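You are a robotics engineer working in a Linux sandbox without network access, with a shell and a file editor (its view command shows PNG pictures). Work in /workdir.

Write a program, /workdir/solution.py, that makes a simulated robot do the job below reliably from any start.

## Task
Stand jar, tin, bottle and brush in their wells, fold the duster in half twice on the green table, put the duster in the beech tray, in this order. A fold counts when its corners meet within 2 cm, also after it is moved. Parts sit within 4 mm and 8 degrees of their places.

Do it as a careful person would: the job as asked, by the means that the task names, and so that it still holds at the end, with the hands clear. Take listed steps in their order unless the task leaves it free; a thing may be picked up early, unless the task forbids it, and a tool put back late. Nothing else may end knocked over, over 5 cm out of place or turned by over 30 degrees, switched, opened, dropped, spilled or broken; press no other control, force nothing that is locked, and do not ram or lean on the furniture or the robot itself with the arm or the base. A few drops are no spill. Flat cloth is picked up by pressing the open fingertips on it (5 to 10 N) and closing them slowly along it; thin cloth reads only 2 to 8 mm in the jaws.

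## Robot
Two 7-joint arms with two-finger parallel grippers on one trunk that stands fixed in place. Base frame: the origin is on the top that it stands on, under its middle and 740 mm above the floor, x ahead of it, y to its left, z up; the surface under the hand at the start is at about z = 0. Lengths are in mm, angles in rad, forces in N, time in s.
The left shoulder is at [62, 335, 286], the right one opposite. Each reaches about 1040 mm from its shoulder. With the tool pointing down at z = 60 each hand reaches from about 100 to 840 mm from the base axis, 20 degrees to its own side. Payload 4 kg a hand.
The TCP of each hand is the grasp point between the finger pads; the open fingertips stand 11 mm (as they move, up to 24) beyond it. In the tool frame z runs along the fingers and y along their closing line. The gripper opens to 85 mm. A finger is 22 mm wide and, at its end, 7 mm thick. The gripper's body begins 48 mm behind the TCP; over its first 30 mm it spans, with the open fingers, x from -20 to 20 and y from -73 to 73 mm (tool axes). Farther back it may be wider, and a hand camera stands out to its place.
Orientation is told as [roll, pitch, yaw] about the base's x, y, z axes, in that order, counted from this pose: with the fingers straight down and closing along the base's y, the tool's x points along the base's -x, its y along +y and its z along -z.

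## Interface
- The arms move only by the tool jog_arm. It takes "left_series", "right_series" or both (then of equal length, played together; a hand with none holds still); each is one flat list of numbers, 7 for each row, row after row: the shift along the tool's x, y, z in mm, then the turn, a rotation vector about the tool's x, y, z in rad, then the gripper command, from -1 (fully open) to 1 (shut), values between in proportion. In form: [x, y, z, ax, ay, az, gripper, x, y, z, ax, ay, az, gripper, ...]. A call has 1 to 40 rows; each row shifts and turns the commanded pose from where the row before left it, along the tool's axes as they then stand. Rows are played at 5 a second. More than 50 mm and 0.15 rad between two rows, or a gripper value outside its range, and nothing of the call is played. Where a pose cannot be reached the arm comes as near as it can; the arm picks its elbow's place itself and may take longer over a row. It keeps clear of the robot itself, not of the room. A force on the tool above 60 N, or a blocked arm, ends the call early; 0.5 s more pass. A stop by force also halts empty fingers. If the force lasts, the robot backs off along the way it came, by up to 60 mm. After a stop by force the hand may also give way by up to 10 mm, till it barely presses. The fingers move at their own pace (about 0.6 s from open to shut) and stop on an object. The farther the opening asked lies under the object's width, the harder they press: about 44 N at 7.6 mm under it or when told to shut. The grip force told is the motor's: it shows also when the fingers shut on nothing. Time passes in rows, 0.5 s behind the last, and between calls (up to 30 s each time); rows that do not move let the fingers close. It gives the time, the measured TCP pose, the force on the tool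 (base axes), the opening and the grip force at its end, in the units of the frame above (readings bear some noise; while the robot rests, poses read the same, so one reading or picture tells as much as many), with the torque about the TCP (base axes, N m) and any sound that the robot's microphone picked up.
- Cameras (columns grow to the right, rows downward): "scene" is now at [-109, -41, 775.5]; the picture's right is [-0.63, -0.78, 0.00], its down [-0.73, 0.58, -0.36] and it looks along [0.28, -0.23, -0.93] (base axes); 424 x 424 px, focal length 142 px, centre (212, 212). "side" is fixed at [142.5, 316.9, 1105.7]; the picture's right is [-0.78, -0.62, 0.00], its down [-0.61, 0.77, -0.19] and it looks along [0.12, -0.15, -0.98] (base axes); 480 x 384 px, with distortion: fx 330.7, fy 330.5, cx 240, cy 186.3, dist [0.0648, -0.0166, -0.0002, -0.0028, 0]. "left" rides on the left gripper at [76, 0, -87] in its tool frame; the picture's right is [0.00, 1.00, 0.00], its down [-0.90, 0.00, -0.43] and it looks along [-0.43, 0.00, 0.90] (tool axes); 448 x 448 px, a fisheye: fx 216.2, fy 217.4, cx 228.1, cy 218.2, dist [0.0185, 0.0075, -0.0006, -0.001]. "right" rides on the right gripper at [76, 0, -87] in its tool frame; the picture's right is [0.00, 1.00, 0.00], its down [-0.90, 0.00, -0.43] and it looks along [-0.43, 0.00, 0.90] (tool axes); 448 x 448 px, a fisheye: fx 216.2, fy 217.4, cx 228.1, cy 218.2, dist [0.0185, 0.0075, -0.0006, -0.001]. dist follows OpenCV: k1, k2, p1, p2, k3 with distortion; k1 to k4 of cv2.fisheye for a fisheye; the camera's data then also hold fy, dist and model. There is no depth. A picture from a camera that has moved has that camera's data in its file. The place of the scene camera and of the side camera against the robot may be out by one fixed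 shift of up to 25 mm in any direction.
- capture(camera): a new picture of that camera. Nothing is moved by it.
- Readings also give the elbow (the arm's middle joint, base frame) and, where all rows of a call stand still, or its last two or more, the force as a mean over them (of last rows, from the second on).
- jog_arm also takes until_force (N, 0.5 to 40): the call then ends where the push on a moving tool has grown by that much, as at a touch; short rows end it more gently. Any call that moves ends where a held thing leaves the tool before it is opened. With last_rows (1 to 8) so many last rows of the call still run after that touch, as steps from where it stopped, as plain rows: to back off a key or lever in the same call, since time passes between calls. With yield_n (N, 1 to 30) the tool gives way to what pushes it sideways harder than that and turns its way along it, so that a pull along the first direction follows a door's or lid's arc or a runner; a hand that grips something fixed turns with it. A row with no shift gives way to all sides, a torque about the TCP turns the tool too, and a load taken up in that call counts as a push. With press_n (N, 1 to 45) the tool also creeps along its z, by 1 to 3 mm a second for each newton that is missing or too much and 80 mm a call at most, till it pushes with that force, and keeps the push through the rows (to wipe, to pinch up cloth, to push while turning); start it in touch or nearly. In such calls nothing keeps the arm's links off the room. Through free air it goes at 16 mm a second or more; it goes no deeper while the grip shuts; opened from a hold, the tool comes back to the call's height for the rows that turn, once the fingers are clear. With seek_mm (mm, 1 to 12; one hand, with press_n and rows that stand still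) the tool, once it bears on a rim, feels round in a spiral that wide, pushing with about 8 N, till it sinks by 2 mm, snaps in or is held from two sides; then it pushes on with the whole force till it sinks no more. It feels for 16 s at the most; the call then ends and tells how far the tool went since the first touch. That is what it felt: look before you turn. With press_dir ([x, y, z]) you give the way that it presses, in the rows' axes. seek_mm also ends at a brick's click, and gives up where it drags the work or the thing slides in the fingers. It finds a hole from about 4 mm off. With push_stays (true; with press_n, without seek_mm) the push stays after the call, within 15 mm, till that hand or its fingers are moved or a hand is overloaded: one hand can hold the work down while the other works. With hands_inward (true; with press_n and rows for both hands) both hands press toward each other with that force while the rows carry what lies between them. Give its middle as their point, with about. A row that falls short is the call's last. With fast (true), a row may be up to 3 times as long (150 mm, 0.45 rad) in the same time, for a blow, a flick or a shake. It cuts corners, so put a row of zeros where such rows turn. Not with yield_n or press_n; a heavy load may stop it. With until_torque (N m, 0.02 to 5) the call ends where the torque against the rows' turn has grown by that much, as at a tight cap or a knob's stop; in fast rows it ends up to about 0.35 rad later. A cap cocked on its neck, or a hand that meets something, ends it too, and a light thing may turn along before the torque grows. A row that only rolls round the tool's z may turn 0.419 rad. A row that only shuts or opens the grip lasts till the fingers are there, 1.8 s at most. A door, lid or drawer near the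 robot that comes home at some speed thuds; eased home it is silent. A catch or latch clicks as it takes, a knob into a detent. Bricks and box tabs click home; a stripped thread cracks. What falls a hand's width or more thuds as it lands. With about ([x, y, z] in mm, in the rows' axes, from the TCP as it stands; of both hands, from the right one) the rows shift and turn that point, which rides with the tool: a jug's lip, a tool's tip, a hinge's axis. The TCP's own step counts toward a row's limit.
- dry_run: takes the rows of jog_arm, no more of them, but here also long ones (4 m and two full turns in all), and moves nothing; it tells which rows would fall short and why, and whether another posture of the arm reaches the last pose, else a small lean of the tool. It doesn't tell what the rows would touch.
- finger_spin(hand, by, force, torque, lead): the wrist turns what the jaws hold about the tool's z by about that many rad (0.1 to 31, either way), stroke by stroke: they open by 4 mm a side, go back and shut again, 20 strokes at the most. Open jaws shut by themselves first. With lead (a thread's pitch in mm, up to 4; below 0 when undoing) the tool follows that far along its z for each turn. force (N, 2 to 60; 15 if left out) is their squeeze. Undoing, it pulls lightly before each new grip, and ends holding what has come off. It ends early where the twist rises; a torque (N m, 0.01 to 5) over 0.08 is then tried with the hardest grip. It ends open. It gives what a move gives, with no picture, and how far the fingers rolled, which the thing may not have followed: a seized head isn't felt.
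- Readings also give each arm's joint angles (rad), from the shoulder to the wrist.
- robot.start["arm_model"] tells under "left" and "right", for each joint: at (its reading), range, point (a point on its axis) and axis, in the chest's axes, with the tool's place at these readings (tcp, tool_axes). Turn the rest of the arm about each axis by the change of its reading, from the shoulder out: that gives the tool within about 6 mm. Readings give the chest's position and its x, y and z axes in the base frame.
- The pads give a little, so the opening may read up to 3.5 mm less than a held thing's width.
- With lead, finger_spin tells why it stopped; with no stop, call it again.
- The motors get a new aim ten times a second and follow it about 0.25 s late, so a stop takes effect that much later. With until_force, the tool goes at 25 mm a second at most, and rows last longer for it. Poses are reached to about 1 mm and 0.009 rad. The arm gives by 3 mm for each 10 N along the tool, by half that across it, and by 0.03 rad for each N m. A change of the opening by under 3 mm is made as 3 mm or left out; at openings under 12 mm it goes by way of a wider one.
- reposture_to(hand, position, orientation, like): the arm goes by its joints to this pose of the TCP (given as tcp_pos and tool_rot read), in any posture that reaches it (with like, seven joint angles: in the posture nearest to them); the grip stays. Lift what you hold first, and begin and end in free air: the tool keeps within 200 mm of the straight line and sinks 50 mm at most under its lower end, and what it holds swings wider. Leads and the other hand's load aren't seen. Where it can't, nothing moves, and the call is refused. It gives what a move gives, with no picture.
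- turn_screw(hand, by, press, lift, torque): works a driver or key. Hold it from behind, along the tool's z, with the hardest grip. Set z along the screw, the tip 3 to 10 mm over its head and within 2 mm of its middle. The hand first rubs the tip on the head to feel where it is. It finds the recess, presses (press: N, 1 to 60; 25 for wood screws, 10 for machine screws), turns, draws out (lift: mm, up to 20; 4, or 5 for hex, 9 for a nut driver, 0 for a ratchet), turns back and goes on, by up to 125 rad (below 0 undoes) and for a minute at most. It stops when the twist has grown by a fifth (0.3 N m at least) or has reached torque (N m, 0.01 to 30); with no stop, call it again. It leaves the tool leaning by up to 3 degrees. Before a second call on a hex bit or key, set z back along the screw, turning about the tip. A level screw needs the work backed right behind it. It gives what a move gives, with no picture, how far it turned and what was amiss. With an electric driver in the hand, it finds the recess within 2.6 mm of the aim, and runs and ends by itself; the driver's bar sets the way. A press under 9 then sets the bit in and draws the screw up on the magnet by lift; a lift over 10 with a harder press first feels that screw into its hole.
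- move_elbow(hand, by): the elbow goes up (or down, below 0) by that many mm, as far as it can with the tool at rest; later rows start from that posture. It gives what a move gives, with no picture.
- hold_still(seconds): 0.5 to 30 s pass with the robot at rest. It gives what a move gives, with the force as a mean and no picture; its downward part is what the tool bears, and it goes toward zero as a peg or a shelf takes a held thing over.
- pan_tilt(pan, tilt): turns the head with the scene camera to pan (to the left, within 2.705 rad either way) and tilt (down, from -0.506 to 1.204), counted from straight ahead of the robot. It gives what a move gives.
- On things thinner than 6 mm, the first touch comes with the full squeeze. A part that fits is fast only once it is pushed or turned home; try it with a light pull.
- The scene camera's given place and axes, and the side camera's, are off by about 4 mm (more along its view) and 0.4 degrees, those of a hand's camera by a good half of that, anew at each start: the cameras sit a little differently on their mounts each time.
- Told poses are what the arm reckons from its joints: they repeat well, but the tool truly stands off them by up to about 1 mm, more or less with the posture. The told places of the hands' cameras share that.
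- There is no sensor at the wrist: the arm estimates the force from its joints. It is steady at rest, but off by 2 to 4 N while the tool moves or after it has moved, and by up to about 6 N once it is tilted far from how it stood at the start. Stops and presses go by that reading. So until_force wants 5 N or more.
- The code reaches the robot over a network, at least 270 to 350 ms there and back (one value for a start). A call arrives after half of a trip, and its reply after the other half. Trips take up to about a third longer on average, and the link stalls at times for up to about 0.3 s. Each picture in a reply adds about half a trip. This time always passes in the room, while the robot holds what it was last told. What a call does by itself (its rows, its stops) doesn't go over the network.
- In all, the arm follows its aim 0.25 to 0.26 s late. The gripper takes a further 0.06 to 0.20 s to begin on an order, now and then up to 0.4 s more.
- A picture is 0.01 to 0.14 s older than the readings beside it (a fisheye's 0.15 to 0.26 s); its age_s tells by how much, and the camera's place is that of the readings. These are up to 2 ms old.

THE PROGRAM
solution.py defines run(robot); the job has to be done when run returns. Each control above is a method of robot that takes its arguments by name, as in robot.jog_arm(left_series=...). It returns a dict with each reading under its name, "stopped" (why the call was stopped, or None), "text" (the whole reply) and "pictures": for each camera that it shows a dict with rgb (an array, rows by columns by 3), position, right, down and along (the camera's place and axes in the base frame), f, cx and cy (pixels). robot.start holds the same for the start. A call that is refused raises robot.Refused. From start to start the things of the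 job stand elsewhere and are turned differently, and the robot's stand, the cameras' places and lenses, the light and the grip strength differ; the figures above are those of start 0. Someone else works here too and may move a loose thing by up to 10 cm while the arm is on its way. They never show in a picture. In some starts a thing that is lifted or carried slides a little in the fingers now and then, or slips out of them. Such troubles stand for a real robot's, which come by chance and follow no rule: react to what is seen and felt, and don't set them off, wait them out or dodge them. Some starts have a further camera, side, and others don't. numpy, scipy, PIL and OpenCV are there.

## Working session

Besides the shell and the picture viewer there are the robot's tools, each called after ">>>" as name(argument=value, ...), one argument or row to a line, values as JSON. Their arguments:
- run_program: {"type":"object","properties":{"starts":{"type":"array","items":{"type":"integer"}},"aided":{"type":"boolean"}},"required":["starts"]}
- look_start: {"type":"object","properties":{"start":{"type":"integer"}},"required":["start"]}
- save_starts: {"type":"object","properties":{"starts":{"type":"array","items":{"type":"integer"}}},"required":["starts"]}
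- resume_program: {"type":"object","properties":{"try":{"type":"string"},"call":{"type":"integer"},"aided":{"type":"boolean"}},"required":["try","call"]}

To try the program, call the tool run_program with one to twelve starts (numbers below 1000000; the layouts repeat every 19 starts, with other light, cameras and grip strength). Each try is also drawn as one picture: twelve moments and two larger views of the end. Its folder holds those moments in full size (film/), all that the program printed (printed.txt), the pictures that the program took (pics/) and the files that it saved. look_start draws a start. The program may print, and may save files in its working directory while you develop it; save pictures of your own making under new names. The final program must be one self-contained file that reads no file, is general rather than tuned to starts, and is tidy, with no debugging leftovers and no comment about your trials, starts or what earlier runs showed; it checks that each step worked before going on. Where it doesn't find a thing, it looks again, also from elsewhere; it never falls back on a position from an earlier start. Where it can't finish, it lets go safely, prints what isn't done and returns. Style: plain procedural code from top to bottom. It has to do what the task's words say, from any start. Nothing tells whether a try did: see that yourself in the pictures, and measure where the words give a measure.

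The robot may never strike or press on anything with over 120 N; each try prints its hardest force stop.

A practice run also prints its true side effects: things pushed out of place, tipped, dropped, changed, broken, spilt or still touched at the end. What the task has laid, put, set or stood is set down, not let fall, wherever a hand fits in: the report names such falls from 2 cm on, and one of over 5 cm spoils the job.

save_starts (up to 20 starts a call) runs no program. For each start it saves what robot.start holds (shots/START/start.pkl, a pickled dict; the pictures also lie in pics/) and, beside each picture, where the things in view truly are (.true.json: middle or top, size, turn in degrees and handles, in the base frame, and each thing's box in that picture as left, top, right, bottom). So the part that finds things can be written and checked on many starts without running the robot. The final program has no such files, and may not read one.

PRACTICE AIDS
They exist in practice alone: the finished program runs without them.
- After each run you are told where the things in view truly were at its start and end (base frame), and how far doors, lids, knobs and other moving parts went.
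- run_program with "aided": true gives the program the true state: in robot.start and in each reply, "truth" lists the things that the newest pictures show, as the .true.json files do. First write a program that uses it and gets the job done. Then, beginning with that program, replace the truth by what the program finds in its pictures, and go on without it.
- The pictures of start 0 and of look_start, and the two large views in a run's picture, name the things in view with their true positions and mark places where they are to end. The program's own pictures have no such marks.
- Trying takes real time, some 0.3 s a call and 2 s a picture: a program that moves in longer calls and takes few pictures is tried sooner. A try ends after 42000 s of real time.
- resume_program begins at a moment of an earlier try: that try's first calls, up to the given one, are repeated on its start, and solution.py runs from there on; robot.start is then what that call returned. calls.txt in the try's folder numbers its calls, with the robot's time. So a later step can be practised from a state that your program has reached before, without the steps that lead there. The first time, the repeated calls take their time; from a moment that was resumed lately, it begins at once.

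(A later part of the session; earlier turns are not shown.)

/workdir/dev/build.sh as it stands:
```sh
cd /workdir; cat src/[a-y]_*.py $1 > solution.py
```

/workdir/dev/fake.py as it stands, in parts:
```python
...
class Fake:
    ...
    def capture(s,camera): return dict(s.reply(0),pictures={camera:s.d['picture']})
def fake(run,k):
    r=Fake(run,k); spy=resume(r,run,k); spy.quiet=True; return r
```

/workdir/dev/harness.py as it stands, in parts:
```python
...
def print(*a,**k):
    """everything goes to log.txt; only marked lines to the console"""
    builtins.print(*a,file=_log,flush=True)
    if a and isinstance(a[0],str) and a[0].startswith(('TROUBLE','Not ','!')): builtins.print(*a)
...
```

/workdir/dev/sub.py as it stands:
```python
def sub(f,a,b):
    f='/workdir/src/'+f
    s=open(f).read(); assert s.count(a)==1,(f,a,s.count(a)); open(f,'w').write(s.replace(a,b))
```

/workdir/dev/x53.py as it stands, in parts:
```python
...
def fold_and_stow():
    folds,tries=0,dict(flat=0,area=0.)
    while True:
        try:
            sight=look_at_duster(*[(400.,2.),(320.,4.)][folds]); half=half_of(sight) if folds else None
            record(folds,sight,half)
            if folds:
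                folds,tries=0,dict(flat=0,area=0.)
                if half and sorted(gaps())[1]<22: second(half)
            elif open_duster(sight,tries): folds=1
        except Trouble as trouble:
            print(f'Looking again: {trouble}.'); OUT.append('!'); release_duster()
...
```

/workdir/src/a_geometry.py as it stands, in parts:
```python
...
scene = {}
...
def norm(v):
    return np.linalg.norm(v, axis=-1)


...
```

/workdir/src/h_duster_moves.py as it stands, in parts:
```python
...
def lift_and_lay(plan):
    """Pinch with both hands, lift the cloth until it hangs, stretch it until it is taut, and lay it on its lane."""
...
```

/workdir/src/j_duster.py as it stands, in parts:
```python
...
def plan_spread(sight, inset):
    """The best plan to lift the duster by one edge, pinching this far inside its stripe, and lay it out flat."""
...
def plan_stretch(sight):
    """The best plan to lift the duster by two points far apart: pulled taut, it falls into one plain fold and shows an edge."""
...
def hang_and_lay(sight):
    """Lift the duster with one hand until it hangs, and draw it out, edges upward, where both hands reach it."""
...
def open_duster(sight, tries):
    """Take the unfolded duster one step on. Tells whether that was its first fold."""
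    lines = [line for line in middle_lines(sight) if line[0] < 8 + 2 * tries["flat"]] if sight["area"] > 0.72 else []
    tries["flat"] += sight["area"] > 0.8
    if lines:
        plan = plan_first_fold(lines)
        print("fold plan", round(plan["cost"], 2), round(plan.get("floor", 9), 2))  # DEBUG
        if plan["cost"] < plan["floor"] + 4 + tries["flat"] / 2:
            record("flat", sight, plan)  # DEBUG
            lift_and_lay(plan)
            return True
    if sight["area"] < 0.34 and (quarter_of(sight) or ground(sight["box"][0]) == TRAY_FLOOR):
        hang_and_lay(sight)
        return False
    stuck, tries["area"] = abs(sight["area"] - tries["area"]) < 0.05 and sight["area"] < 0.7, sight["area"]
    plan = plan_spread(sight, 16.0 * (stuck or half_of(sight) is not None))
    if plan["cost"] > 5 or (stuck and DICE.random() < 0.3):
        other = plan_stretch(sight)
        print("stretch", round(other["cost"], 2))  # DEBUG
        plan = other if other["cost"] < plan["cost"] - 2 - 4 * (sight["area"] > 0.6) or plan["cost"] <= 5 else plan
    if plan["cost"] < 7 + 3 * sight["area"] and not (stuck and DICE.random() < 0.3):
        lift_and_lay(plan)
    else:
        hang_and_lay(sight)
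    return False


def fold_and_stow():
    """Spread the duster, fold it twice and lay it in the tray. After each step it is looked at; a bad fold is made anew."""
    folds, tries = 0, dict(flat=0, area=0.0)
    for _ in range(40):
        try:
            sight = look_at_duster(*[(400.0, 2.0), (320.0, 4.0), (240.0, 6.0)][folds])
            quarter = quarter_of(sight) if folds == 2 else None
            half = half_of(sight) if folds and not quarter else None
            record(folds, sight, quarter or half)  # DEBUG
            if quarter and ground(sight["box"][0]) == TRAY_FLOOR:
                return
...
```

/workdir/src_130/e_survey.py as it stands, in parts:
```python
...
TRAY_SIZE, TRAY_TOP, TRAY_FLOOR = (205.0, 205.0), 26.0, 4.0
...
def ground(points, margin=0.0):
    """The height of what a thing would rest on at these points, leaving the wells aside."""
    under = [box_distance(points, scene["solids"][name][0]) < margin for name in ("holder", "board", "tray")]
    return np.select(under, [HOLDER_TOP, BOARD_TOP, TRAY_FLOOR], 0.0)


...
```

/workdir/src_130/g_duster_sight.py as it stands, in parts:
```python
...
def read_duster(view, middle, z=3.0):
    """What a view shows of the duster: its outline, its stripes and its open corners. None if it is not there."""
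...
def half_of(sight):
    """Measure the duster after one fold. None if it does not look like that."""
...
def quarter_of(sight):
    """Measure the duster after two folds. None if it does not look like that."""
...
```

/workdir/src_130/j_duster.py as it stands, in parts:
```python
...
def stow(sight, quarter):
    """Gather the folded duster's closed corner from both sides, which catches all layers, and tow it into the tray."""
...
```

```bash
cd /workdir; cat > /tmp/e.py <<'E'
exec(open('/workdir/dev/sub.py').read())
s=open('/workdir/src/j_duster.py').read()
a=s.index('    if sight["area"] < 0.34 and (quarter_of'); b=s.index('def fold_and_stow')
s=s[:a]+'''    in_vain = tries["edges"] if sight["area"] < 0.6 else 0
    tries["edges"] = 0
    if in_vain > 1 or sight["area"] < 0.34 and (quarter_of(sight) or ground(sight["box"][0]) == TRAY_FLOOR):
        hang_and_lay(sight)
        return False
    edge = plan_spread(sight, 16.0 * (in_vain > 0 or half_of(sight) is not None))
    stretch = plan_stretch(sight) if edge["cost"] > 5 else edge
    plan = stretch if stretch["cost"] < edge["cost"] - 2 - 4 * (sight["area"] > 0.6) else edge
    if plan["cost"] < 7 + 3 * sight["area"] and tries["stretches"] < 3:
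        tries["edges"], tries["stretches"] = (in_vain + 1, 0) if plan is edge else (0, tries["stretches"] + 1)
        lift_and_lay(plan)
    else:
        tries["stretches"] = 0
        hang_and_lay(sight)
    return False


'''+s[b:]
s=s.replace('dict(flat=0, area=0.0)','dict(flat=0, edges=0, stretches=0)')
s=s.replace('''    if plan["cost"] < 7 + 3 * sight["area"] and tries["stretches"] < 3:''','''    if plan["cost"] < 7 + 3 * sight["area"] and (plan is edge or tries["stretches"] < 2):''')
open('/workdir/src/j_duster.py','w').write(s)
E
python3 /tmp/e.py; sed -i 's/dict(flat=0,area=0.)/dict(flat=0,edges=0,stretches=0)/' dev/x53.py; sh dev/build.sh "dev/harness.py dev/x53.py"
cat > /tmp/t.py <<'E'
exec(open('/workdir/dev/fake.py').read())
import re
ks=[int(l[7:10]) for l in open('/workdir/runs/129_start59/log.txt') if l.startswith('sight')]
for k in ks[:6]:
    r=fake('129_start59',k); s=read_duster(capture(r.d['camera']),scene['solids']['duster'][0][0],2.); T=dict(flat=0,edges=0,stretches=0)
    builtins.print(k,round(s['area'],2),open_duster(s,T),T)
E
python3 /tmp/t.py
```

```text
12 0.16 False {'flat': np.int64(0), 'edges': 0, 'stretches': 0}
14 0.25 False {'flat': np.int64(0), 'edges': 0, 'stretches': 0}
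15 0.42 False {'flat': np.int64(0), 'edges': 0, 'stretches': 1}
17 0.65 False {'flat': np.int64(0), 'edges': 1, 'stretches': 0}
18 0.97 False {'flat': np.int64(1), 'edges': 1, 'stretches': 0}
19 0.99 True {'flat': np.int64(1), 'edges': 0, 'stretches': 0}
```

>>> run_program(
  starts=[73,74,75,76,77,78,79,80,81,82,84,85],
  aided=true,
)

```text
start 73: the program ran to its end; ended at 1369 s after 403 calls; force stops 0; side effects: none; picture: runs/132_start73/film.png
truly, at the start (base frame, mm): oak holder middle [323.0, 73.0, 14.0], turned -131.0 degrees; beeswax jar middle [397.0, -10.0, 35.0], turned 130.0 degrees; polish tin middle [223.0, -206.0, 19.0], turned -47.0 degrees; oil bottle middle [319.0, -135.0, 50.0], turned 59.0 degrees; stubby brush middle [342.0, -56.0, 53.0], turned 147.0 degrees; duster middle [609.0, 586.0, 24.0], its own corners [[594.0, 643.0, 4.0], [682.0, 618.0, 5.0], [699.0, 563.0, 1.0], [501.0, 573.0, 10.0]], 18% lying open; green table top [194.0, 173.0, 0.0], turned 45.0 degrees; beech tray top [774.0, 367.0, 4.0], turned 50.0 degrees; polish board middle [332.0, -81.0, 4.0], turned 44.0 degrees
truly, at the end (base frame, mm): oak holder middle [323.0, 73.0, 14.0], turned -131.0 degrees; beeswax jar middle [369.0, 126.0, 35.0], turned -90.0 degrees; polish tin middle [333.0, 82.0, 43.0], turned 2.0 degrees; oil bottle middle [300.0, 47.0, 50.0], turned 79.0 degrees; stubby brush middle [272.0, 13.0, 53.0], turned 151.0 degrees; duster middle [448.0, 293.0, 10.0], its own corners [[414.0, 249.0, 29.0], [487.0, 348.0, 24.0], [574.0, 207.0, 6.0], [530.0, 162.0, 1.0]], 38% lying open; green table top [194.0, 173.0, 0.0], turned 45.0 degrees; beech tray top [774.0, 367.0, 4.0], turned 50.0 degrees
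! I282 F918 h27 ! F1150 h21 [c3.5 o2.7 42/29] q93 cap

start 74: the program ran to its end; ended at 1353 s after 395 calls; force stops 0; side effects: none; picture: runs/132_start74/film.png
truly, at the start (base frame, mm): oak holder middle [278.0, 169.0, 14.0], turned 98.0 degrees; beeswax jar middle [402.0, 336.0, 27.0], turned -117.0 degrees; polish tin middle [478.0, 134.0, 43.0], turned -93.0 degrees; oil bottle middle [414.0, 95.0, 50.0], turned -146.0 degrees; stubby brush middle [362.0, 177.0, 45.0], turned -1.0 degrees; duster middle [140.0, 771.0, 24.0], its own corners [[81.0, 776.0, 1.0], [164.0, 864.0, 1.0], [203.0, 836.0, 1.0], [162.0, 642.0, 1.0]], 22% lying open; green table top [165.0, 260.0, 0.0], turned 90.0 degrees; beech tray top [410.0, 760.0, 4.0], turned 86.0 degrees; polish board middle [449.0, 177.0, 4.0], turned 86.0 degrees; beech tray middle [410.0, 760.0, 13.0], turned 86.0 degrees
truly, at the end (base frame, mm): oak holder middle [278.0, 169.0, 14.0], turned 98.0 degrees; beeswax jar middle [287.0, 99.0, 35.0], turned -49.0 degrees; polish tin middle [281.0, 156.0, 43.0], turned -40.0 degrees; oil bottle middle [274.0, 203.0, 50.0], turned -93.0 degrees; stubby brush middle [268.0, 246.0, 53.0], turned 52.0 degrees; duster middle [416.0, -152.0, 6.0], its own corners [[406.0, -267.0, 3.0], [383.0, -330.0, 14.0], [246.0, -59.0, 6.0], [423.0, -24.0, 3.0]], 59% lying open; green table top [165.0, 260.0, 0.0], turned 90.0 degrees; beech tray top [410.0, 760.0, 4.0], turned 86.0 degrees
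! I208 F344 h6 [c3.5 o4.8 42/42] q14 t11 ! F880 h16 [c6.5 o10.3 50/32] q79 cap

start 75: the program ran to its end; ended at 1406 s after 406 calls; force stops 0; side effects: none; picture: runs/132_start75/film.png
truly, at the start (base frame, mm): oak holder middle [276.0, 70.0, 14.0], turned 74.0 degrees; beeswax jar middle [465.0, 92.0, 35.0], turned 156.0 degrees; polish tin middle [373.0, -60.0, 19.0], turned 103.0 degrees; oil bottle middle [421.0, -22.0, 50.0], turned -141.0 degrees; stubby brush middle [456.0, 185.0, 53.0], turned -134.0 degrees; duster middle [200.0, 723.0, 24.0], its own corners [[144.0, 701.0, 1.0], [194.0, 815.0, 5.0], [233.0, 812.0, 2.0], [193.0, 606.0, 9.0]], 20% lying open; green table top [165.0, 160.0, 0.0], turned 90.0 degrees; beech tray top [408.0, 691.0, 4.0], turned 85.0 degrees; polish board middle [436.0, 84.0, 4.0], turned 99.0 degrees; beech tray middle [408.0, 691.0, 13.0], turned 85.0 degrees
truly, at the end (base frame, mm): oak holder middle [276.0, 71.0, 14.0], turned 74.0 degrees; beeswax jar middle [257.0, 5.0, 35.0], turned -175.0 degrees; polish tin middle [271.0, 57.0, 43.0], turned 68.0 degrees; oil bottle middle [287.0, 105.0, 50.0], turned -113.0 degrees; stubby brush middle [297.0, 146.0, 53.0], turned -119.0 degrees; duster middle [339.0, -319.0, 9.0], its own corners [[368.0, -133.0, 1.0], [323.0, -260.0, 1.0], [371.0, -374.0, 37.0], [427.0, -336.0, 2.0]], 38% lying open; green table top [165.0, 160.0, 0.0], turned 90.0 degrees; beech tray top [408.0, 691.0, 4.0], turned 85.0 degrees
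! I250 F534 h25 ! F801 h13 [c5.0 o2.5 37/18] q56 F1122 h10 [c5.0 o4.0 46/43] q21 t16 cap

start 76: the program ran to its end; ended at 1384 s after 398 calls; force stops 0; side effects: none; picture: runs/132_start76/film.png
truly, at the start (base frame, mm): oak holder middle [177.0, 73.0, 14.0], turned -39.0 degrees; beeswax jar middle [340.0, -3.0, 27.0], turned 108.0 degrees; polish tin middle [149.0, -131.0, 43.0], turned -45.0 degrees; oil bottle middle [254.0, -228.0, 15.0], turned -135.0 degrees; stubby brush middle [270.0, -52.0, 53.0], turned 97.0 degrees; duster middle [434.0, 460.0, 25.0], its own corners [[389.0, 485.0, 1.0], [495.0, 543.0, 7.0], [527.0, 482.0, 1.0], [379.0, 440.0, 1.0]], 17% lying open; green table top [88.0, 138.0, 0.0], turned 45.0 degrees; beech tray top [647.0, 341.0, 4.0], turned 63.0 degrees; polish board middle [230.0, -117.0, 4.0], turned 45.0 degrees; beech tray middle [647.0, 341.0, 13.0], turned 63.0 degrees
truly, at the end (base frame, mm): oak holder middle [177.0, 73.0, 14.0], turned -39.0 degrees; beeswax jar middle [124.0, 117.0, 35.0], turned 83.0 degrees; polish tin middle [167.0, 81.0, 43.0], turned 6.0 degrees; oil bottle middle [205.0, 52.0, 50.0], turned 87.0 degrees; stubby brush middle [238.0, 24.0, 53.0], turned 116.0 degrees; duster middle [446.0, 113.0, 3.0], its own corners [[445.0, -102.0, -3.0], [242.0, 113.0, 19.0], [454.0, 332.0, 1.0], [639.0, 122.0, 1.0]], 93% lying open; green table top [88.0, 138.0, 0.0], turned 45.0 degrees; beech tray top [647.0, 341.0, 4.0], turned 63.0 degrees; polish board middle [230.0, -117.0, 4.0], turned 45.0 degrees
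! I246 F644 h9 [c3.5 o2.9 38/35] q66 F1197 h27 cap

start 77: the program ran to its end; ended at 1353 s after 410 calls; force stops 0; side effects: none; picture: runs/132_start77/film.png
truly, at the start (base frame, mm): oak holder middle [326.0, -272.0, 14.0], turned 83.0 degrees; beeswax jar middle [436.0, -104.0, 27.0], turned -14.0 degrees; polish tin middle [444.0, -311.0, 43.0], turned -168.0 degrees; oil bottle middle [575.0, -343.0, 15.0], turned 86.0 degrees; stubby brush middle [504.0, -205.0, 53.0], turned -139.0 degrees; duster middle [265.0, 373.0, 24.0], its own corners [[215.0, 388.0, 1.0], [294.0, 465.0, 8.0], [338.0, 424.0, 1.0], [242.0, 317.0, 30.0]], 18% lying open; green table top [215.0, -190.0, 0.0], turned 90.0 degrees; beech tray top [463.0, 300.0, 4.0], turned 99.0 degrees; polish board middle [479.0, -272.0, 4.0], turned 86.0 degrees; beech tray middle [463.0, 300.0, 13.0], turned 99.0 degrees
truly, at the end (base frame, mm): oak holder middle [326.0, -269.0, 14.0], turned 82.0 degrees; beeswax jar middle [316.0, -338.0, 35.0], turned 8.0 degrees; polish tin middle [324.0, -282.0, 43.0], turned -86.0 degrees; oil bottle middle [331.0, -233.0, 50.0], turned 118.0 degrees; stubby brush middle [337.0, -191.0, 53.0], turned 114.0 degrees; duster middle [363.0, -58.0, 5.0], its own corners [[529.0, -14.0, 4.0], [500.0, -32.0, 16.0], [223.0, 44.0, 2.0], [219.0, 33.0, 1.0]], 49% lying open; green table top [215.0, -190.0, 0.0], turned 90.0 degrees; beech tray top [463.0, 300.0, 4.0], turned 99.0 degrees; polish board middle [479.0, -272.0, 4.0], turned 86.0 degrees
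! I237 F431 h21 [c6.5 o3.6 47/48] q73 F861 h29 F984 h31 F1115 h37 F1292 h36 cap

start 78: the program ran to its end; ended at 1371 s after 407 calls; force stops 0; side effects: none; picture: runs/132_start78/film.png
truly, at the start (base frame, mm): oak holder middle [260.0, 60.0, 14.0], turned -51.0 degrees; beeswax jar middle [456.0, 116.0, 35.0], turned -144.0 degrees; polish tin middle [418.0, -67.0, 43.0], turned -46.0 degrees; oil bottle middle [546.0, -15.0, 15.0], turned -92.0 degrees; stubby brush middle [468.0, 34.0, 53.0], turned 96.0 degrees; duster middle [151.0, 599.0, 26.0], its own corners [[111.0, 634.0, 1.0], [185.0, 680.0, 4.0], [239.0, 646.0, 1.0], [103.0, 578.0, 35.0]], 15% lying open; green table top [165.0, 110.0, 0.0], turned 90.0 degrees; beech tray top [426.0, 533.0, 4.0], turned 80.0 degrees; polish board middle [445.0, 30.0, 4.0], turned 90.0 degrees; beech tray middle [426.0, 533.0, 13.0], turned 80.0 degrees
truly, at the end (base frame, mm): oak holder middle [258.0, 62.0, 14.0], turned -54.0 degrees; beeswax jar middle [217.0, 119.0, 35.0], turned -164.0 degrees; polish tin middle [251.0, 74.0, 43.0], turned 83.0 degrees; oil bottle middle [279.0, 35.0, 50.0], turned -16.0 degrees; stubby brush middle [304.0, -2.0, 53.0], turned 177.0 degrees; duster middle [418.0, -241.0, 5.0], its own corners [[534.0, -221.0, 4.0], [567.0, -382.0, 3.0], [263.0, -380.0, 2.0], [306.0, -75.0, 1.0]], 77% lying open; green table top [165.0, 110.0, 0.0], turned 90.0 degrees; beech tray top [426.0, 533.0, 4.0], turned 80.0 degrees; polish board middle [445.0, 30.0, 4.0], turned 90.0 degrees
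! I542 F735 h41 F865 h13 noplan F1032 h8 [c5.0 o2.4 37/27] x143 cap

start 79: the program ran to its end; ended at 1441 s after 414 calls; force stops 0; side effects: none; picture: runs/132_start79/film.png
truly, at the start (base frame, mm): oak holder middle [223.0, 172.0, 14.0], turned 42.0 degrees; beeswax jar middle [377.0, 208.0, 35.0], turned 90.0 degrees; polish tin middle [500.0, 174.0, 19.0], turned 90.0 degrees; oil bottle middle [436.0, 102.0, 50.0], turned -179.0 degrees; stubby brush middle [427.0, 220.0, 53.0], turned -1.0 degrees; duster middle [172.0, 727.0, 26.0], its own corners [[128.0, 743.0, 1.0], [207.0, 823.0, 6.0], [238.0, 785.0, 1.0], [129.0, 663.0, 1.0]], 18% lying open; green table top [115.0, 210.0, 0.0], turned 90.0 degrees; beech tray top [375.0, 719.0, 4.0], turned 107.0 degrees; polish board middle [395.0, 130.0, 4.0], turned 90.0 degrees; beech tray middle [375.0, 719.0, 13.0], turned 107.0 degrees
truly, at the end (base frame, mm): oak holder middle [222.0, 172.0, 14.0], turned 42.0 degrees; beeswax jar middle [171.0, 126.0, 35.0], turned 117.0 degrees; polish tin middle [212.0, 164.0, 43.0], turned 78.0 degrees; oil bottle middle [248.0, 195.0, 50.0], turned 178.0 degrees; stubby brush middle [280.0, 225.0, 53.0], turned -20.0 degrees; duster middle [261.0, -258.0, 6.0], its own corners [[438.0, -229.0, 2.0], [183.0, -63.0, 17.0], [343.0, -231.0, 5.0], [257.0, -379.0, 2.0]], 59% lying open; green table top [115.0, 210.0, 0.0], turned 90.0 degrees; beech tray top [375.0, 719.0, 4.0], turned 107.0 degrees
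! I259 F592 h35 F782 h29 F1046 h20 [c5.0 o4.1 56/52] q25 t18 cap

start 80: the program ran to its end; ended at 1428 s after 436 calls; force stops 0; side effects: none; picture: runs/132_start80/film.png
truly, at the start (base frame, mm): oak holder middle [187.0, -29.0, 14.0], turned 81.0 degrees; beeswax jar middle [317.0, 249.0, 27.0], turned 160.0 degrees; polish tin middle [261.0, -27.0, 19.0], turned -89.0 degrees; oil bottle middle [365.0, 43.0, 50.0], turned -15.0 degrees; stubby brush middle [337.0, 142.0, 53.0], turned -23.0 degrees; duster middle [113.0, 668.0, 25.0], its own corners [[68.0, 668.0, 2.0], [97.0, 756.0, 5.0], [167.0, 745.0, 1.0], [87.0, 558.0, 11.0]], 19% lying open; green table top [65.0, 160.0, 0.0], turned 90.0 degrees; beech tray top [326.0, 701.0, 4.0], turned 74.0 degrees; beech tray middle [326.0, 701.0, 13.0], turned 74.0 degrees; polish board middle [345.0, 80.0, 4.0], turned 90.0 degrees
truly, at the end (base frame, mm): oak holder middle [187.0, -28.0, 14.0], turned 81.0 degrees; beeswax jar middle [176.0, -96.0, 35.0], turned -7.0 degrees; polish tin middle [185.0, -41.0, 43.0], turned -171.0 degrees; oil bottle middle [193.0, 7.0, 50.0], turned -69.0 degrees; stubby brush middle [200.0, 49.0, 53.0], turned -91.0 degrees; duster middle [233.0, -338.0, 6.0], its own corners [[231.0, -552.0, 2.0], [360.0, -274.0, 1.0], [207.0, -140.0, 9.0], [344.0, -378.0, 3.0]], 47% lying open; green table top [65.0, 160.0, 0.0], turned 90.0 degrees; beech tray top [326.0, 701.0, 4.0], turned 74.0 degrees; beech tray middle [326.0, 701.0, 13.0], turned 74.0 degrees
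! I385 F630 h16 [c5.0 o2.9 41/41] q101 F987 h9 [c6.5 o4.4 42/42] q16 t22 cap

start 81: the program ran to its end; ended at 1382 s after 399 calls; force stops 0; side effects: none; picture: runs/132_start81/film.png
truly, at the start (base frame, mm): oak holder middle [272.0, 97.0, 14.0], turned 70.0 degrees; beeswax jar middle [467.0, 270.0, 27.0], turned 82.0 degrees; polish tin middle [341.0, 59.0, 19.0], turned 87.0 degrees; oil bottle middle [479.0, 38.0, 50.0], turned 8.0 degrees; stubby brush middle [469.0, 143.0, 53.0], turned 90.0 degrees; duster middle [218.0, 718.0, 23.0], its own corners [[170.0, 733.0, 5.0], [242.0, 806.0, 3.0], [288.0, 788.0, 1.0], [250.0, 594.0, 14.0]], 23% lying open; green table top [165.0, 210.0, 0.0], turned 90.0 degrees; beech tray top [390.0, 714.0, 4.0], turned 89.0 degrees; polish board middle [441.0, 125.0, 4.0], turned 90.0 degrees; beech tray middle [390.0, 714.0, 13.0], turned 89.0 degrees
truly, at the end (base frame, mm): oak holder middle [271.0, 97.0, 14.0], turned 70.0 degrees; beeswax jar middle [247.0, 31.0, 35.0], turned 137.0 degrees; polish tin middle [267.0, 85.0, 43.0], turned -128.0 degrees; oil bottle middle [283.0, 130.0, 50.0], turned -69.0 degrees; stubby brush middle [298.0, 171.0, 53.0], turned 9.0 degrees; duster middle [450.0, -181.0, 1.0], its own corners [[588.0, -28.0, -29.0], [551.0, -269.0, 1.0], [298.0, -334.0, 3.0], [309.0, -32.0, 12.0]], 90% lying open; green table top [165.0, 210.0, 0.0], turned 90.0 degrees; beech tray top [390.0, 714.0, 4.0], turned 89.0 degrees
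! I238 ! F490 h22 F862 h19 [c6.5 o2.9 47/35] q73 cap

start 82: the program ran to its end; ended at 1531 s after 460 calls; force stops 0; side effects: none; picture: runs/132_start82/film.png
truly, at the start (base frame, mm): oak holder middle [306.0, 8.0, 14.0], turned -84.0 degrees; beeswax jar middle [452.0, 95.0, 27.0], turned -3.0 degrees; polish tin middle [463.0, -228.0, 19.0], turned -10.0 degrees; oil bottle middle [521.0, -117.0, 50.0], turned -102.0 degrees; stubby brush middle [481.0, -17.0, 53.0], turned 133.0 degrees; duster middle [209.0, 551.0, 21.0], its own corners [[153.0, 575.0, 1.0], [214.0, 639.0, 5.0], [295.0, 611.0, 2.0], [244.0, 396.0, 11.0]], 27% lying open; green table top [215.0, 10.0, 0.0], turned 90.0 degrees; beech tray top [439.0, 595.0, 4.0], turned 90.0 degrees; beech tray middle [439.0, 595.0, 13.0], turned 90.0 degrees; polish board middle [481.0, -70.0, 4.0], turned 84.0 degrees
truly, at the end (base frame, mm): oak holder middle [302.0, 10.0, 14.0], turned -87.0 degrees; beeswax jar middle [298.0, 79.0, 35.0], turned -44.0 degrees; polish tin middle [302.0, 23.0, 43.0], turned -172.0 degrees; oil bottle middle [304.0, -25.0, 50.0], turned -144.0 degrees; stubby brush middle [306.0, -69.0, 53.0], turned 91.0 degrees; duster middle [440.0, 597.0, 10.0], its own corners [[365.0, 527.0, 7.0], [373.0, 526.0, 12.0], [365.0, 521.0, 6.0], [371.0, 520.0, 5.0]], 26% lying open; green table top [215.0, 10.0, 0.0], turned 90.0 degrees; beech tray top [439.0, 595.0, 4.0], turned 90.0 degrees; beech tray middle [439.0, 595.0, 13.0], turned 90.0 degrees
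! I281 F721 h18 [c6.5 o4.0 44/41] q19 t35 F1305 h20 [c5.0 o3.5 44/44] q12 t11 cap

start 84: the program ran to its end; ended at 1381 s after 407 calls; force stops 0; side effects: none; picture: runs/132_start84/film.png
truly, at the start (base frame, mm): oak holder middle [203.0, 170.0, 14.0], turned 65.0 degrees; beeswax jar middle [406.0, 208.0, 35.0], turned -64.0 degrees; polish tin middle [369.0, 100.0, 43.0], turned 90.0 degrees; oil bottle middle [363.0, 35.0, 50.0], turned -103.0 degrees; stubby brush middle [385.0, 292.0, 45.0], turned 93.0 degrees; duster middle [136.0, 725.0, 23.0], its own corners [[92.0, 717.0, 1.0], [103.0, 818.0, 1.0], [136.0, 776.0, 1.0], [128.0, 603.0, 1.0]], 17% lying open; green table top [115.0, 210.0, 0.0], turned 90.0 degrees; beech tray top [362.0, 788.0, 4.0], turned 83.0 degrees; polish board middle [395.0, 130.0, 4.0], turned 90.0 degrees; beech tray middle [362.0, 788.0, 13.0], turned 83.0 degrees
truly, at the end (base frame, mm): oak holder middle [204.0, 170.0, 14.0], turned 65.0 degrees; beeswax jar middle [175.0, 106.0, 35.0], turned -60.0 degrees; polish tin middle [199.0, 157.0, 43.0], turned 94.0 degrees; oil bottle middle [219.0, 201.0, 50.0], turned -84.0 degrees; stubby brush middle [238.0, 240.0, 53.0], turned -143.0 degrees; duster middle [333.0, -67.0, 4.0], its own corners [[499.0, -113.0, 20.0], [263.0, 69.0, 18.0], [260.0, 91.0, 5.0], [467.0, -113.0, 7.0]], 50% lying open; green table top [115.0, 210.0, 0.0], turned 90.0 degrees; beech tray top [362.0, 788.0, 4.0], turned 83.0 degrees; polish board middle [403.0, 134.0, 4.0], turned 93.0 degrees
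! I198 F343 h13 [c5.0 o3.9 53/52] q29 t20 F938 h39 F1323 h35 cap

start 85: the program ran to its end; ended at 1368 s after 411 calls; force stops 0; side effects: none; picture: runs/132_start85/film.png
truly, at the start (base frame, mm): oak holder middle [246.0, 18.0, 14.0], turned 58.0 degrees; beeswax jar middle [361.0, -27.0, 35.0], turned 114.0 degrees; polish tin middle [276.0, -83.0, 43.0], turned -30.0 degrees; oil bottle middle [410.0, -137.0, 15.0], turned -135.0 degrees; stubby brush middle [435.0, -33.0, 53.0], turned -133.0 degrees; duster middle [639.0, 600.0, 24.0], its own corners [[613.0, 649.0, 6.0], [717.0, 640.0, 4.0], [720.0, 562.0, 1.0], [525.0, 562.0, 11.0]], 20% lying open; green table top [230.0, 209.0, 0.0], turned 45.0 degrees; beech tray top [736.0, 378.0, 4.0], turned 44.0 degrees; polish board middle [371.0, -46.0, 4.0], turned 45.0 degrees
truly, at the end (base frame, mm): oak holder middle [245.0, 18.0, 14.0], turned 58.0 degrees; beeswax jar middle [207.0, -40.0, 35.0], turned 163.0 degrees; polish tin middle [239.0, 6.0, 43.0], turned 71.0 degrees; oil bottle middle [264.0, 47.0, 50.0], turned -95.0 degrees; stubby brush middle [288.0, 84.0, 53.0], turned -119.0 degrees; duster middle [534.0, 205.0, 5.0], its own corners [[532.0, -4.0, 14.0], [687.0, 224.0, 18.0], [550.0, 324.0, 1.0], [329.0, 225.0, 6.0]], 76% lying open; green table top [230.0, 209.0, 0.0], turned 45.0 degrees; beech tray top [736.0, 378.0, 4.0], turned 44.0 degrees; polish board middle [371.0, -46.0, 4.0], turned 45.0 degrees
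! I254 F786 h13 [c6.5 o4.4 41/39] q16 t19 cap
```

```bash
cd /workdir; for d in runs/132_*; do echo "${d: -2} $(grep -E '^(sight|pair|hang|Looking|stow |again)' $d/log.txt | awk '/^sight/{printf "%s ",substr($5,2)} /^pair/{printf "P%s ",$3} /^hang/{printf "H "} /^stow/{printf "T "} /^again/{printf "a "} /^Looking/{printf "! "}')"; done
cat > dev/q53.py <<'E'
import sys,glob,json,numpy as np
for f in sorted(glob.glob(f'/workdir/runs/{sys.argv[1]}_*/stow.jsonl')):
    for l in open(f):
        D=json.loads(l); F=D['f']; G=F.get('G',{})
        h=F['half']; print(f[-13:-11],'c',F['c'],'t',F['tilt'],round(G.get('tilt',0),2),G.get('hand','')[:1],'shut',G.get('shut'),G.get('open'),'dep',np.round(h['depths']).astype(int).tolist(),'hem',np.round(h['hems']).astype(int).tolist(),'C',[(c[0],c[2]) for c in F['C']],'drag',F['drag'])
        for E in D['states']:
            C=np.array(E['C'],float); u=(C[:,0]+C[:,1])/2**.5; v=(C[:,0]-C[:,1])/2**.5; out=np.array(E['out']); way=np.array(D['way'] if E['tag']=='q' else D['stow']['way'])
            if np.cross(out,-way)[2]<0: u,v=v,u
            g=max(np.linalg.norm(a-b) for a in C for b in C)
            if g<40: print('      ',E['tag'],round(g),' '.join(f'({a:.0f},{b:.0f},z{z:.0f})' for a,b,z in zip(u,v,C[:,2])),D.get('stow',{}).get('lifted') if E['tag']=='t' else '')
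E
python3 dev/q53.py 132
```

```text
73 .20 H .42 P136 .45 H a .19 H .48 P330 .38 H .44 P152 .31 P330 .62 P192 a .84 P192 .98 P276 .52 .52 P196 ! .88 P200 .97 P276 .50 P131 .30 .31 H .39 
74 .22 H .41 P160 .95 P273 .52 P136 .27 T .26 .26 H ! .19 H .22 H .36 P330 .51 P160 .72 P188 .96 P268 .51 P130 .30 .30 H .49 P148 .39 P330 .42 P184 .45 P330 .63 
75 .20 H .39 P330 .53 P180 .90 P184 .93 P273 .51 .51 P192 a ! .49 P188 .89 P172 .90 P272 .51 P133 .28 .29 H .40 P330 .70 P192 .94 P276 .52 P134 .27 T .26 .26 H .40 
76 .17 H .40 P330 .46 P330 .67 P176 a .78 P172 .86 P192 .95 P275 .50 P131 .29 .29 H .35 P136 .30 P330 .29 P330 .36 P132 .77 P184 .93 P188 .91 P271 .51 .51 P192 .89 P192 .95 
77 .19 H .29 P330 .40 P180 .93 P270 .51 P128 .28 .28 H .49 P128 .74 P120 .66 P192 .87 P192 .96 P271 .51 .52 P196 .93 P276 .52 .52 P196 .95 P265 .51 .51 P140 .86 P184 .93 P264 .50 .50 
78 ! ! .16 H .32 P330 .92 P180 .95 P274 .52 .53 P196 a .96 P276 .52 .52 P196 a .97 P276 .52 P132 .33 .33 P120 .27 P330 .60 P132 .79 
79 .18 H .47 P330 .50 P160 .51 P176 .87 P184 .95 P270 .52 .52 P196 .95 P196 .93 P264 .51 .52 P196 .87 P172 .86 P192 .96 P273 .52 P133 .27 T .27 .27 H .34 P330 a .61 
80 ! ! .20 H .26 P116 .65 P192 .98 P273 .51 P131 .31 .31 H .36 P184 a .91 P180 .96 P274 .50 P128 .27 T .26 .26 H .40 P330 a .48 P330 a .47 
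81 .24 H ! .21 H .29 P330 .65 P196 .96 P272 .52 .52 P196 a .42 P330 .59 P196 .57 P200 .88 P196 .94 P274 .52 P131 .29 .30 H .32 P140 .32 P330 .53 P180 .50 P330 .90 P184 .90 
82 .27 P330 .29 P136 .70 P164 .84 P164 .91 P176 .94 P180 .98 P273 .52 P133 .27 T .27 .27 H a .18 H .22 H .29 P330 .38 P330 .65 P192 .98 P274 .52 P134 .26 T .26 .26 
84 .15 H .39 P160 .90 P269 .50 P129 .27 T .25 .25 H .50 P140 a .41 P330 .47 P144 .67 P172 a .84 P184 .91 P272 .50 .51 P200 .47 P330 .53 P196 .80 P192 a .92 P196 .94 P267 .51 .51 
85 .21 H .45 P330 a .44 P330 .52 H .33 P330 .30 P116 .38 P330 .60 P188 .91 P269 .51 P128 .27 T .26 .26 H .38 P330 .33 H .48 P330 .48 P160 .81 P164 a .78 
73 c 3.5 t 0.4 0.2 r shut [3.1, 2.7] [2.7, 3.1] dep [132, 129, 134] hem [24, 26, 22] C [(4, 2), (5, 10), (6, 12), (17, 9)] drag 150.0
74 c 3.5 t 0.5 0.3 r shut [4.0, 5.2] [4.8, 3.6] dep [134, 134, 135] hem [25, 27, 25] C [(8, 1), (7, 1), (4, 3), (3, 2)] drag 150.0
       q 14 (1,-1,z1) (5,-1,z2) (3,1,z4) (-9,1,z1) 
       t 11 (1,1,z6) (4,-1,z7) (1,3,z9) (-7,-1,z5) [4.8]
74 c 6.5 t 0.5 0.5 l shut [10.8, 4.0] [10.3, 4.0] dep [136, 132, 135] hem [22, 26, 21] C [(11, 3), (3, 5), (5, 2), (14, 1)] drag 150.0
75 c 5.0 t 0.5 0.5 l shut [2.5, 2.8] [2.5, 2.8] dep [137, 134, 133] hem [22, 26, 25] C [(6, 1), (11, 1), (7, 13), (2, 4)] drag 150.0
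75 c 5.0 t 0.4 0.4 l shut [4.0, 4.0] [4.0, 4.0] dep [136, 135, 133] hem [22, 26, 25] C [(5, 1), (9, 1), (5, 9), (1, 3)] drag 150.0
       q 21 (4,2,z1) (4,-6,z4) (4,-2,z13) (-11,6,z1) 
       t 16 (4,1,z6) (4,-5,z9) (-1,-1,z19) (-7,4,z5) [5.3]
76 c 3.5 t 0.4 0.41 r shut [4.3, 2.9] [2.9, 4.3] dep [130, 131, 132] hem [24, 26, 24] C [(1, 3), (2, 1), (5, 1), (3, 9)] drag 150.0
77 c 6.5 t 0.5 0.4 r shut [4.5, 3.6] [3.6, 4.5] dep [133, 124, 117] hem [25, 33, 39] C [(12, 8), (7, 5), (14, 2), (-4, 9)] drag 150.0
78 c 5.0 t 0.5 0.5 l shut [2.4, 4.4] [2.4, 4.4] dep [134, 132, 129] hem [25, 28, 26] C [(8, 1), (5, 5), (2, 5), (2, 1)] drag 150.0
79 c 5.0 t 0.4 0.4 l shut [6.7, 3.3] [4.1, 3.0] dep [134, 134, 137] hem [23, 27, 24] C [(7, 5), (10, 3), (10, 5), (9, 6)] drag 150.0
       q 25 (-1,-1,z1) (6,-7,z1) (8,4,z9) (-13,5,z11) 
       t 18 (-4,8,z5) (6,-4,z5) (6,1,z14) (-10,-4,z13) [3.7]
80 c 5.0 t 0.5 0.49 r shut [3.6, 2.9] [2.9, 3.6] dep [123, 127, 131] hem [34, 32, 26] C [(8, 10), (13, 2), (-3, 2), (12, 5)] drag 150.0
80 c 6.5 t 0.4 0.4 r shut [3.6, 4.4] [4.4, 3.6] dep [127, 126, 128] hem [28, 30, 26] C [(6, 9), (7, 1), (3, 3), (7, 8)] drag 150.0
       q 16 (-8,2,z1) (1,-1,z2) (4,1,z6) (2,-4,z12) 
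       t 22 (-8,6,z5) (-1,2,z6) (5,-1,z10) (3,-8,z17) [3.6]
81 c 6.5 t 0.5 0.5 l shut [2.9, 3.6] [2.9, 3.6] dep [136, 133, 133] hem [24, 26, 25] C [(2, 1), (10, 1), (6, 2), (9, 14)] drag 150.0
82 c 6.5 t 0.5 0.5 l shut [4.0, 4.0] [4.0, 4.0] dep [134, 134, 135] hem [25, 27, 24] C [(9, 2), (13, 1), (3, 15), (4, 6)] drag 150.0
       q 19 (6,0,z1) (1,-4,z3) (3,1,z15) (-9,4,z1) 
       t 35 (11,-6,z5) (7,-13,z9) (-13,15,z13) (-5,4,z5) [3.5]
82 c 5.0 t 0.5 0.5 l shut [3.5, 8.8] [3.5, 2.0] dep [135, 133, 133] hem [23, 28, 27] C [(6, 14), (7, 1), (11, 1), (22, 14)] drag 150.0
       q 12 (-6,-2,z3) (-1,-1,z5) (2,6,z1) (4,-4,z1) 
       t 11 (-4,4,z7) (-3,-4,z12) (2,4,z6) (4,-2,z5) [2.9]
84 c 5.0 t 0.4 0.4 l shut [4.8, 3.3] [3.9, 3.3] dep [133, 129, 135] hem [25, 28, 22] C [(11, 14), (11, 1), (14, 3), (12, 3)] drag 150.0
       q 29 (2,-4,z25) (6,-3,z2) (4,-1,z1) (-11,7,z1) 
       t 20 (-2,1,z25) (1,-3,z8) (4,1,z6) (-2,2,z5) [3.6]
85 c 6.5 t 0.4 0.4 r shut [4.4, 4.4] [4.4, 4.0] dep [134, 132, 136] hem [26, 27, 21] C [(12, 6), (7, 1), (4, 3), (12, 17)] drag 150.0
       q 16 (3,-1,z1) (3,1,z5) (5,1,z7) (-10,0,z1) 
       t 19 (2,1,z5) (6,-3,z10) (4,-1,z11) (-11,3,z5) [5.6]
```

```bash
cd /workdir; cat > dev/q53b.py <<'E'
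import sys,glob,json,numpy as np
for f in sorted(glob.glob(f'/workdir/runs/{sys.argv[1]}_*/stow.jsonl')):
    for l in open(f):
        D=json.loads(l); F=D['f']; G=F.get('G',{})
        if not D['states']: continue
        C=np.array(D['states'][0]['C'],float)
        if max(np.linalg.norm(a-b) for a in C for b in C)>40: continue
        print(f[-13:-11],'half',F['C'],'pinched',G['C'])
print()
for f in sorted(glob.glob(f'/workdir/runs/{sys.argv[1]}_*/rec.jsonl')):
    R=[json.loads(l) for l in open(f)]
    for a,b in zip(R,R[1:]):
        if a['stage']=='flat' and b['stage']==1 and b['C']:
            C=np.array(a['C']); H=np.array(b['C']); m=b['m']
            sides=[round(np.linalg.norm((C[i]-C[i-1])[:2])) for i in range(4)]
            g=sorted(np.linalg.norm(H[i]-H[j]) for i in range(4) for j in range(i))[1]
            s=''
            if m:
                n=np.array(m['inward']); t=np.cross([0,0,1],n); o=np.array(m['hem'])
                s=' '.join(f'({(h-o)@n:.0f},{abs((h-o)@t)-156:.0f},z{h[2]:.0f})' for h in H)+f" dep {np.round(m['depths']).astype(int).tolist()} hem {np.round(m['hems']).astype(int).tolist()}"
            print(f[-12:-10],'v',a['v'],b['v'],'sides',sides,'z',C[:,2].round().astype(int).tolist(),'dbt',round(a['m']['doubt']),'drag',int(a['m']['drag']),'| h',round(g),s)
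E
python3 dev/q53b.py 132
```

```text
74 half [[8, 160, 1], [7, -156, 1], [4, -158, 3], [3, 157, 2]] pinched [[4, 137, 1], [2, -137, 1], [1, -139, 3], [2, 134, 2]]
75 half [[5, 163, 1], [9, -154, 1], [5, -158, 9], [1, 156, 3]] pinched [[2, 138, 1], [7, -136, 1], [2, -137, 6], [-1, 131, 4]]
79 half [[7, 162, 5], [10, 157, 3], [10, -161, 5], [9, -141, 6]] pinched [[5, 139, 4], [9, 138, 2], [-3, -128, 6], [-1, -108, 8]]
80 half [[6, 158, 9], [7, 155, 1], [3, -160, 3], [7, -155, 8]] pinched [[3, 139, 9], [3, 136, 1], [0, -137, 3], [4, -132, 8]]
82 half [[9, 158, 2], [13, -151, 1], [3, -158, 15], [4, 153, 6]] pinched [[8, 139, 2], [9, -129, 1], [1, -133, 14], [3, 134, 6]]
82 half [[6, 155, 14], [7, -156, 1], [11, -164, 1], [22, 142, 14]] pinched [[6, 138, 12], [0, -129, 2], [3, -137, 1], [21, 125, 13]]
84 half [[11, -158, 14], [11, -156, 1], [14, 160, 3], [12, 150, 3]] pinched [[10, -137, 13], [11, -136, 1], [-2, 128, 3], [-4, 118, 3]]
85 half [[12, 159, 6], [7, -155, 1], [4, -157, 3], [12, 152, 17]] pinched [[7, 138, 6], [6, -137, 1], [3, -138, 3], [8, 130, 16]]

73 v 48 49 sides [282, 303, 290, 287] z [3, 11, 12, 1] dbt 4 drag 110 | h 27 (11,1,z7) (4,-8,z12) (4,-3,z18) (28,-13,z11) dep [135, 133, 134] hem [24, 25, 22]
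73 v 52 53 sides [283, 308, 303, 283] z [4, 5, 4, 1] dbt 4 drag 150 | h 21 (4,4,z2) (5,-4,z10) (6,0,z12) (17,-18,z9) dep [132, 129, 134] hem [24, 26, 22]
74 v 30 32 sides [315, 308, 228, 265] z [1, 6, 1, 1] dbt 4 drag 150 | h 6 (8,4,z1) (7,-0,z1) (4,2,z3) (3,1,z2) dep [134, 134, 135] hem [25, 27, 25]
74 v 52 54 sides [307, 298, 292, 308] z [1, 1, 1, 1] dbt 6 drag 150 | h 16 (11,5,z3) (3,-9,z5) (5,6,z2) (14,-4,z1) dep [136, 132, 135] hem [22, 26, 21]
75 v 36 37 sides [312, 310, 278, 310] z [2, 3, 13, 3] dbt 8 drag 150 | h 25 (22,8,z1) (2,-6,z3) (4,-4,z13) (14,-6,z1) dep [128, 133, 134] hem [23, 27, 23]
75 v 41 42 sides [295, 315, 290, 287] z [1, 2, 9, -28] dbt 4 drag 150 | h 13 (6,5,z1) (11,0,z1) (7,-1,z13) (2,-0,z4) dep [137, 134, 133] hem [22, 26, 25]
75 v 53 54 sides [288, 315, 311, 301] z [1, 1, -2, -27] dbt 2 drag 150 | h 10 (5,7,z1) (9,-2,z1) (5,2,z9) (1,-0,z3) dep [136, 135, 133] hem [22, 26, 25]
76 v 36 37 sides [306, 278, 308, 309] z [6, 1, 7, 0] dbt 3 drag 150 | h 9 (1,0,z3) (2,-0,z1) (5,1,z1) (3,-3,z9) dep [130, 131, 132] hem [24, 26, 24]
76 v 52 53 sides [309, 288, 275, 300] z [1, 18, 1, 10] dbt 7 drag 150 | h 27 (8,5,z10) (17,-16,z24) (4,3,z4) (11,-1,z1) dep [132, 132, 135] hem [21, 26, 20]
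77 v 36 37 sides [287, 297, 300, 287] z [19, 3, 1, 1] dbt 7 drag 110 | h 21 (12,11,z8) (7,-13,z5) (14,3,z2) (-4,-2,z9) dep [133, 124, 117] hem [25, 33, 39]
77 v 50 52 sides [268, 307, 309, 304] z [16, 10, 1, 5] dbt 2 drag 150 | h 29 (15,4,z5) (26,-15,z1) (4,4,z1) (15,-4,z6) dep [135, 134, 137] hem [21, 27, 25]
77 v 54 55 sides [295, 297, 301, 287] z [10, 12, -4, 1] dbt 2 drag 150 | h 31 (9,3,z2) (25,-14,z1) (2,7,z1) (8,-7,z4) dep [132, 133, 133] hem [23, 27, 25]
77 v 58 59 sides [268, 294, 300, 294] z [12, 13, 1, 1] dbt 7 drag 150 | h 37 (10,4,z10) (33,-18,z1) (11,6,z2) (8,-31,z3) dep [137, 128, 128] hem [23, 31, 22]
77 v 62 63 sides [306, 280, 289, 314] z [10, 11, 1, 3] dbt 5 drag 150 | h 36 (-1,-2,z4) (23,-26,z16) (7,1,z2) (19,2,z1) dep [137, 127, 128] hem [25, 30, 28]
78 v 59 60 sides [260, 301, 311, 257] z [1, 1, 1, 3] dbt 5 drag 150 | h 41 (2,0,z1) (9,-4,z1) (6,8,z1) (11,-20,z30) dep [133, 134, 135] hem [24, 26, 25]
78 v 62 63 sides [286, 307, 311, 308] z [1, 3, 5, 1] dbt 8 drag 150 | h 13 (3,-1,z2) (9,-3,z1) (5,7,z1) (-2,-3,z6) dep [132, 134, 136] hem [24, 25, 23]
78 v 66 67 sides [291, 310, 311, 306] z [1, 5, 4, 5] dbt 6 drag 150 | h 8 (8,7,z1) (5,2,z5) (2,2,z5) (2,-4,z1) dep [134, 132, 129] hem [25, 28, 26]
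79 v 37 38 sides [260, 312, 313, 250] z [7, 1, 3, 1] dbt 5 drag 150 | h 35 (5,2,z3) (19,4,z5) (11,2,z4) (27,-29,z3) dep [136, 134, 136] hem [25, 27, 23]
79 v 41 42 sides [283, 277, 294, 301] z [1, 1, 1, 3] dbt 5 drag 150 | h 29 (7,3,z10) (14,-23,z2) (17,3,z4) (32,-11,z10) dep [134, 131, 134] hem [26, 30, 26]
79 v 46 47 sides [287, 313, 314, 286] z [1, 1, 1, 1] dbt 2 drag 150 | h 20 (7,6,z5) (10,1,z3) (10,5,z5) (9,-15,z6) dep [134, 134, 137] hem [23, 27, 24]
80 v 56 57 sides [299, 310, 311, 305] z [9, 1, 1, 1] dbt 2 drag 150 | h 16 (8,-1,z10) (13,1,z2) (-3,1,z2) (12,-1,z5) dep [123, 127, 131] hem [34, 32, 26]
80 v 68 69 sides [315, 310, 287, 314] z [5, 1, 1, 3] dbt 6 drag 150 | h 9 (6,2,z9) (7,-1,z1) (4,4,z3) (7,-1,z8) dep [127, 126, 128] hem [28, 30, 26]
81 v 36 37 sides [289, 291, 264, 300] z [-7, 1, 3, 1] dbt 2 drag 150 | h 22 (5,6,z9) (4,-7,z3) (8,0,z1) (21,-8,z9) dep [136, 134, 133] hem [24, 26, 24]
81 v 43 44 sides [295, 307, 308, 296] z [13, 5, -2, -12] dbt 1 drag 150 | h 19 (2,4,z1) (10,-3,z1) (6,0,z2) (9,-8,z14) dep [136, 133, 133] hem [24, 26, 25]
82 v 40 41 sides [308, 304, 305, 291] z [2, 10, 13, 1] dbt 3 drag 150 | h 18 (9,2,z2) (13,-5,z1) (3,2,z15) (4,-3,z6) dep [134, 134, 135] hem [25, 27, 24]
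82 v 63 64 sides [292, 287, 284, 291] z [1, 1, 12, 1] dbt 5 drag 150 | h 20 (6,-1,z14) (7,-0,z1) (11,8,z1) (22,-14,z14) dep [135, 133, 133] hem [23, 28, 27]
84 v 30 31 sides [187, 258, 309, 268] z [1, 4, 1, 1] dbt 4 drag 150 | h 13 (11,2,z14) (11,0,z1) (14,4,z3) (12,-6,z3) dep [133, 129, 135] hem [25, 28, 22]
84 v 50 51 sides [294, 267, 280, 291] z [1, 1, 1, 21] dbt 4 drag 150 | h 39 (29,12,z2) (23,-24,z1) (4,4,z1) (30,-25,z1) dep [127, 133, 134] hem [24, 26, 22]
84 v 57 58 sides [293, 288, 282, 290] z [5, 14, 4, 1] dbt 6 drag 150 | h 35 (6,0,z20) (19,-15,z18) (5,2,z5) (27,-24,z7) dep [128, 129, 136] hem [27, 30, 25]
85 v 43 44 sides [307, 296, 279, 304] z [1, 1, 1, 8] dbt 7 drag 150 | h 13 (12,3,z6) (7,-1,z1) (3,1,z3) (12,-4,z17) dep [134, 132, 136] hem [26, 27, 21]
```

```bash
cd /workdir; grep -ln "def smooth\|fast=True\|fast=" dev/*.py src_*/*.py; sed -n '/^def smooth/,/^def [a-z_]*(/p' $(grep -l "def smooth" dev/*.py src_*/*.py | tail -1) | head -40; grep -l "smooth" runs/*/printed.txt runs/*/log.txt | head -20; cat dev/crops.py
```

```text
dev/e3.py
dev/x43.py
runs/038_start11/printed.txt
runs/039_start1/printed.txt
runs/038_start11/log.txt
runs/039_start1/log.txt
runs/062_start11/log.txt
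# crops.py columns scale half_mm run:k,k,k ...
exec(open('/workdir/dev/lib.py').read())
n,sc,half=int(sys.argv[1]),float(sys.argv[2]),float(sys.argv[3]); ims=[]
for a in sys.argv[4:]:
    run,ks=a.split(':')
    ks=[k for part in ks.split(',') for k in (range(int(part.split('-')[0]),int(part.split('-')[-1])+1))]
    for k in ks:
        v=pkl(f'/workdir/runs/{run}/v{k:03d}.pkl')
        try: t=duster_truth(v); C=np.array(t['own_corners']); c=np.array(t['centre'])
        except Exception: C=[]; c=scene['solids']['duster'][0][0]
        st=half/150; P=grid(c,half,st,3); im=bgr(sample(v['rgb'],project(v,P))[::-1,::-1])
        for i,q in enumerate(C):
            p=tuple(int(x) for x in (P[-1,-1]-q)[1::-1]/st); cv2.circle(im,p,2,(255,0,255),-1); cv2.putText(im,f'{i}z{q[2]:.0f}',(min(p[0]+3,265),p[1]+(i-1)*3),0,.35,(0,255,255))
        cv2.putText(im,f'{run.split("start")[1]} {k}',(2,12),0,.45,(255,255,255)); ims.append(im)
sheet(ims,n,scale=sc)
```

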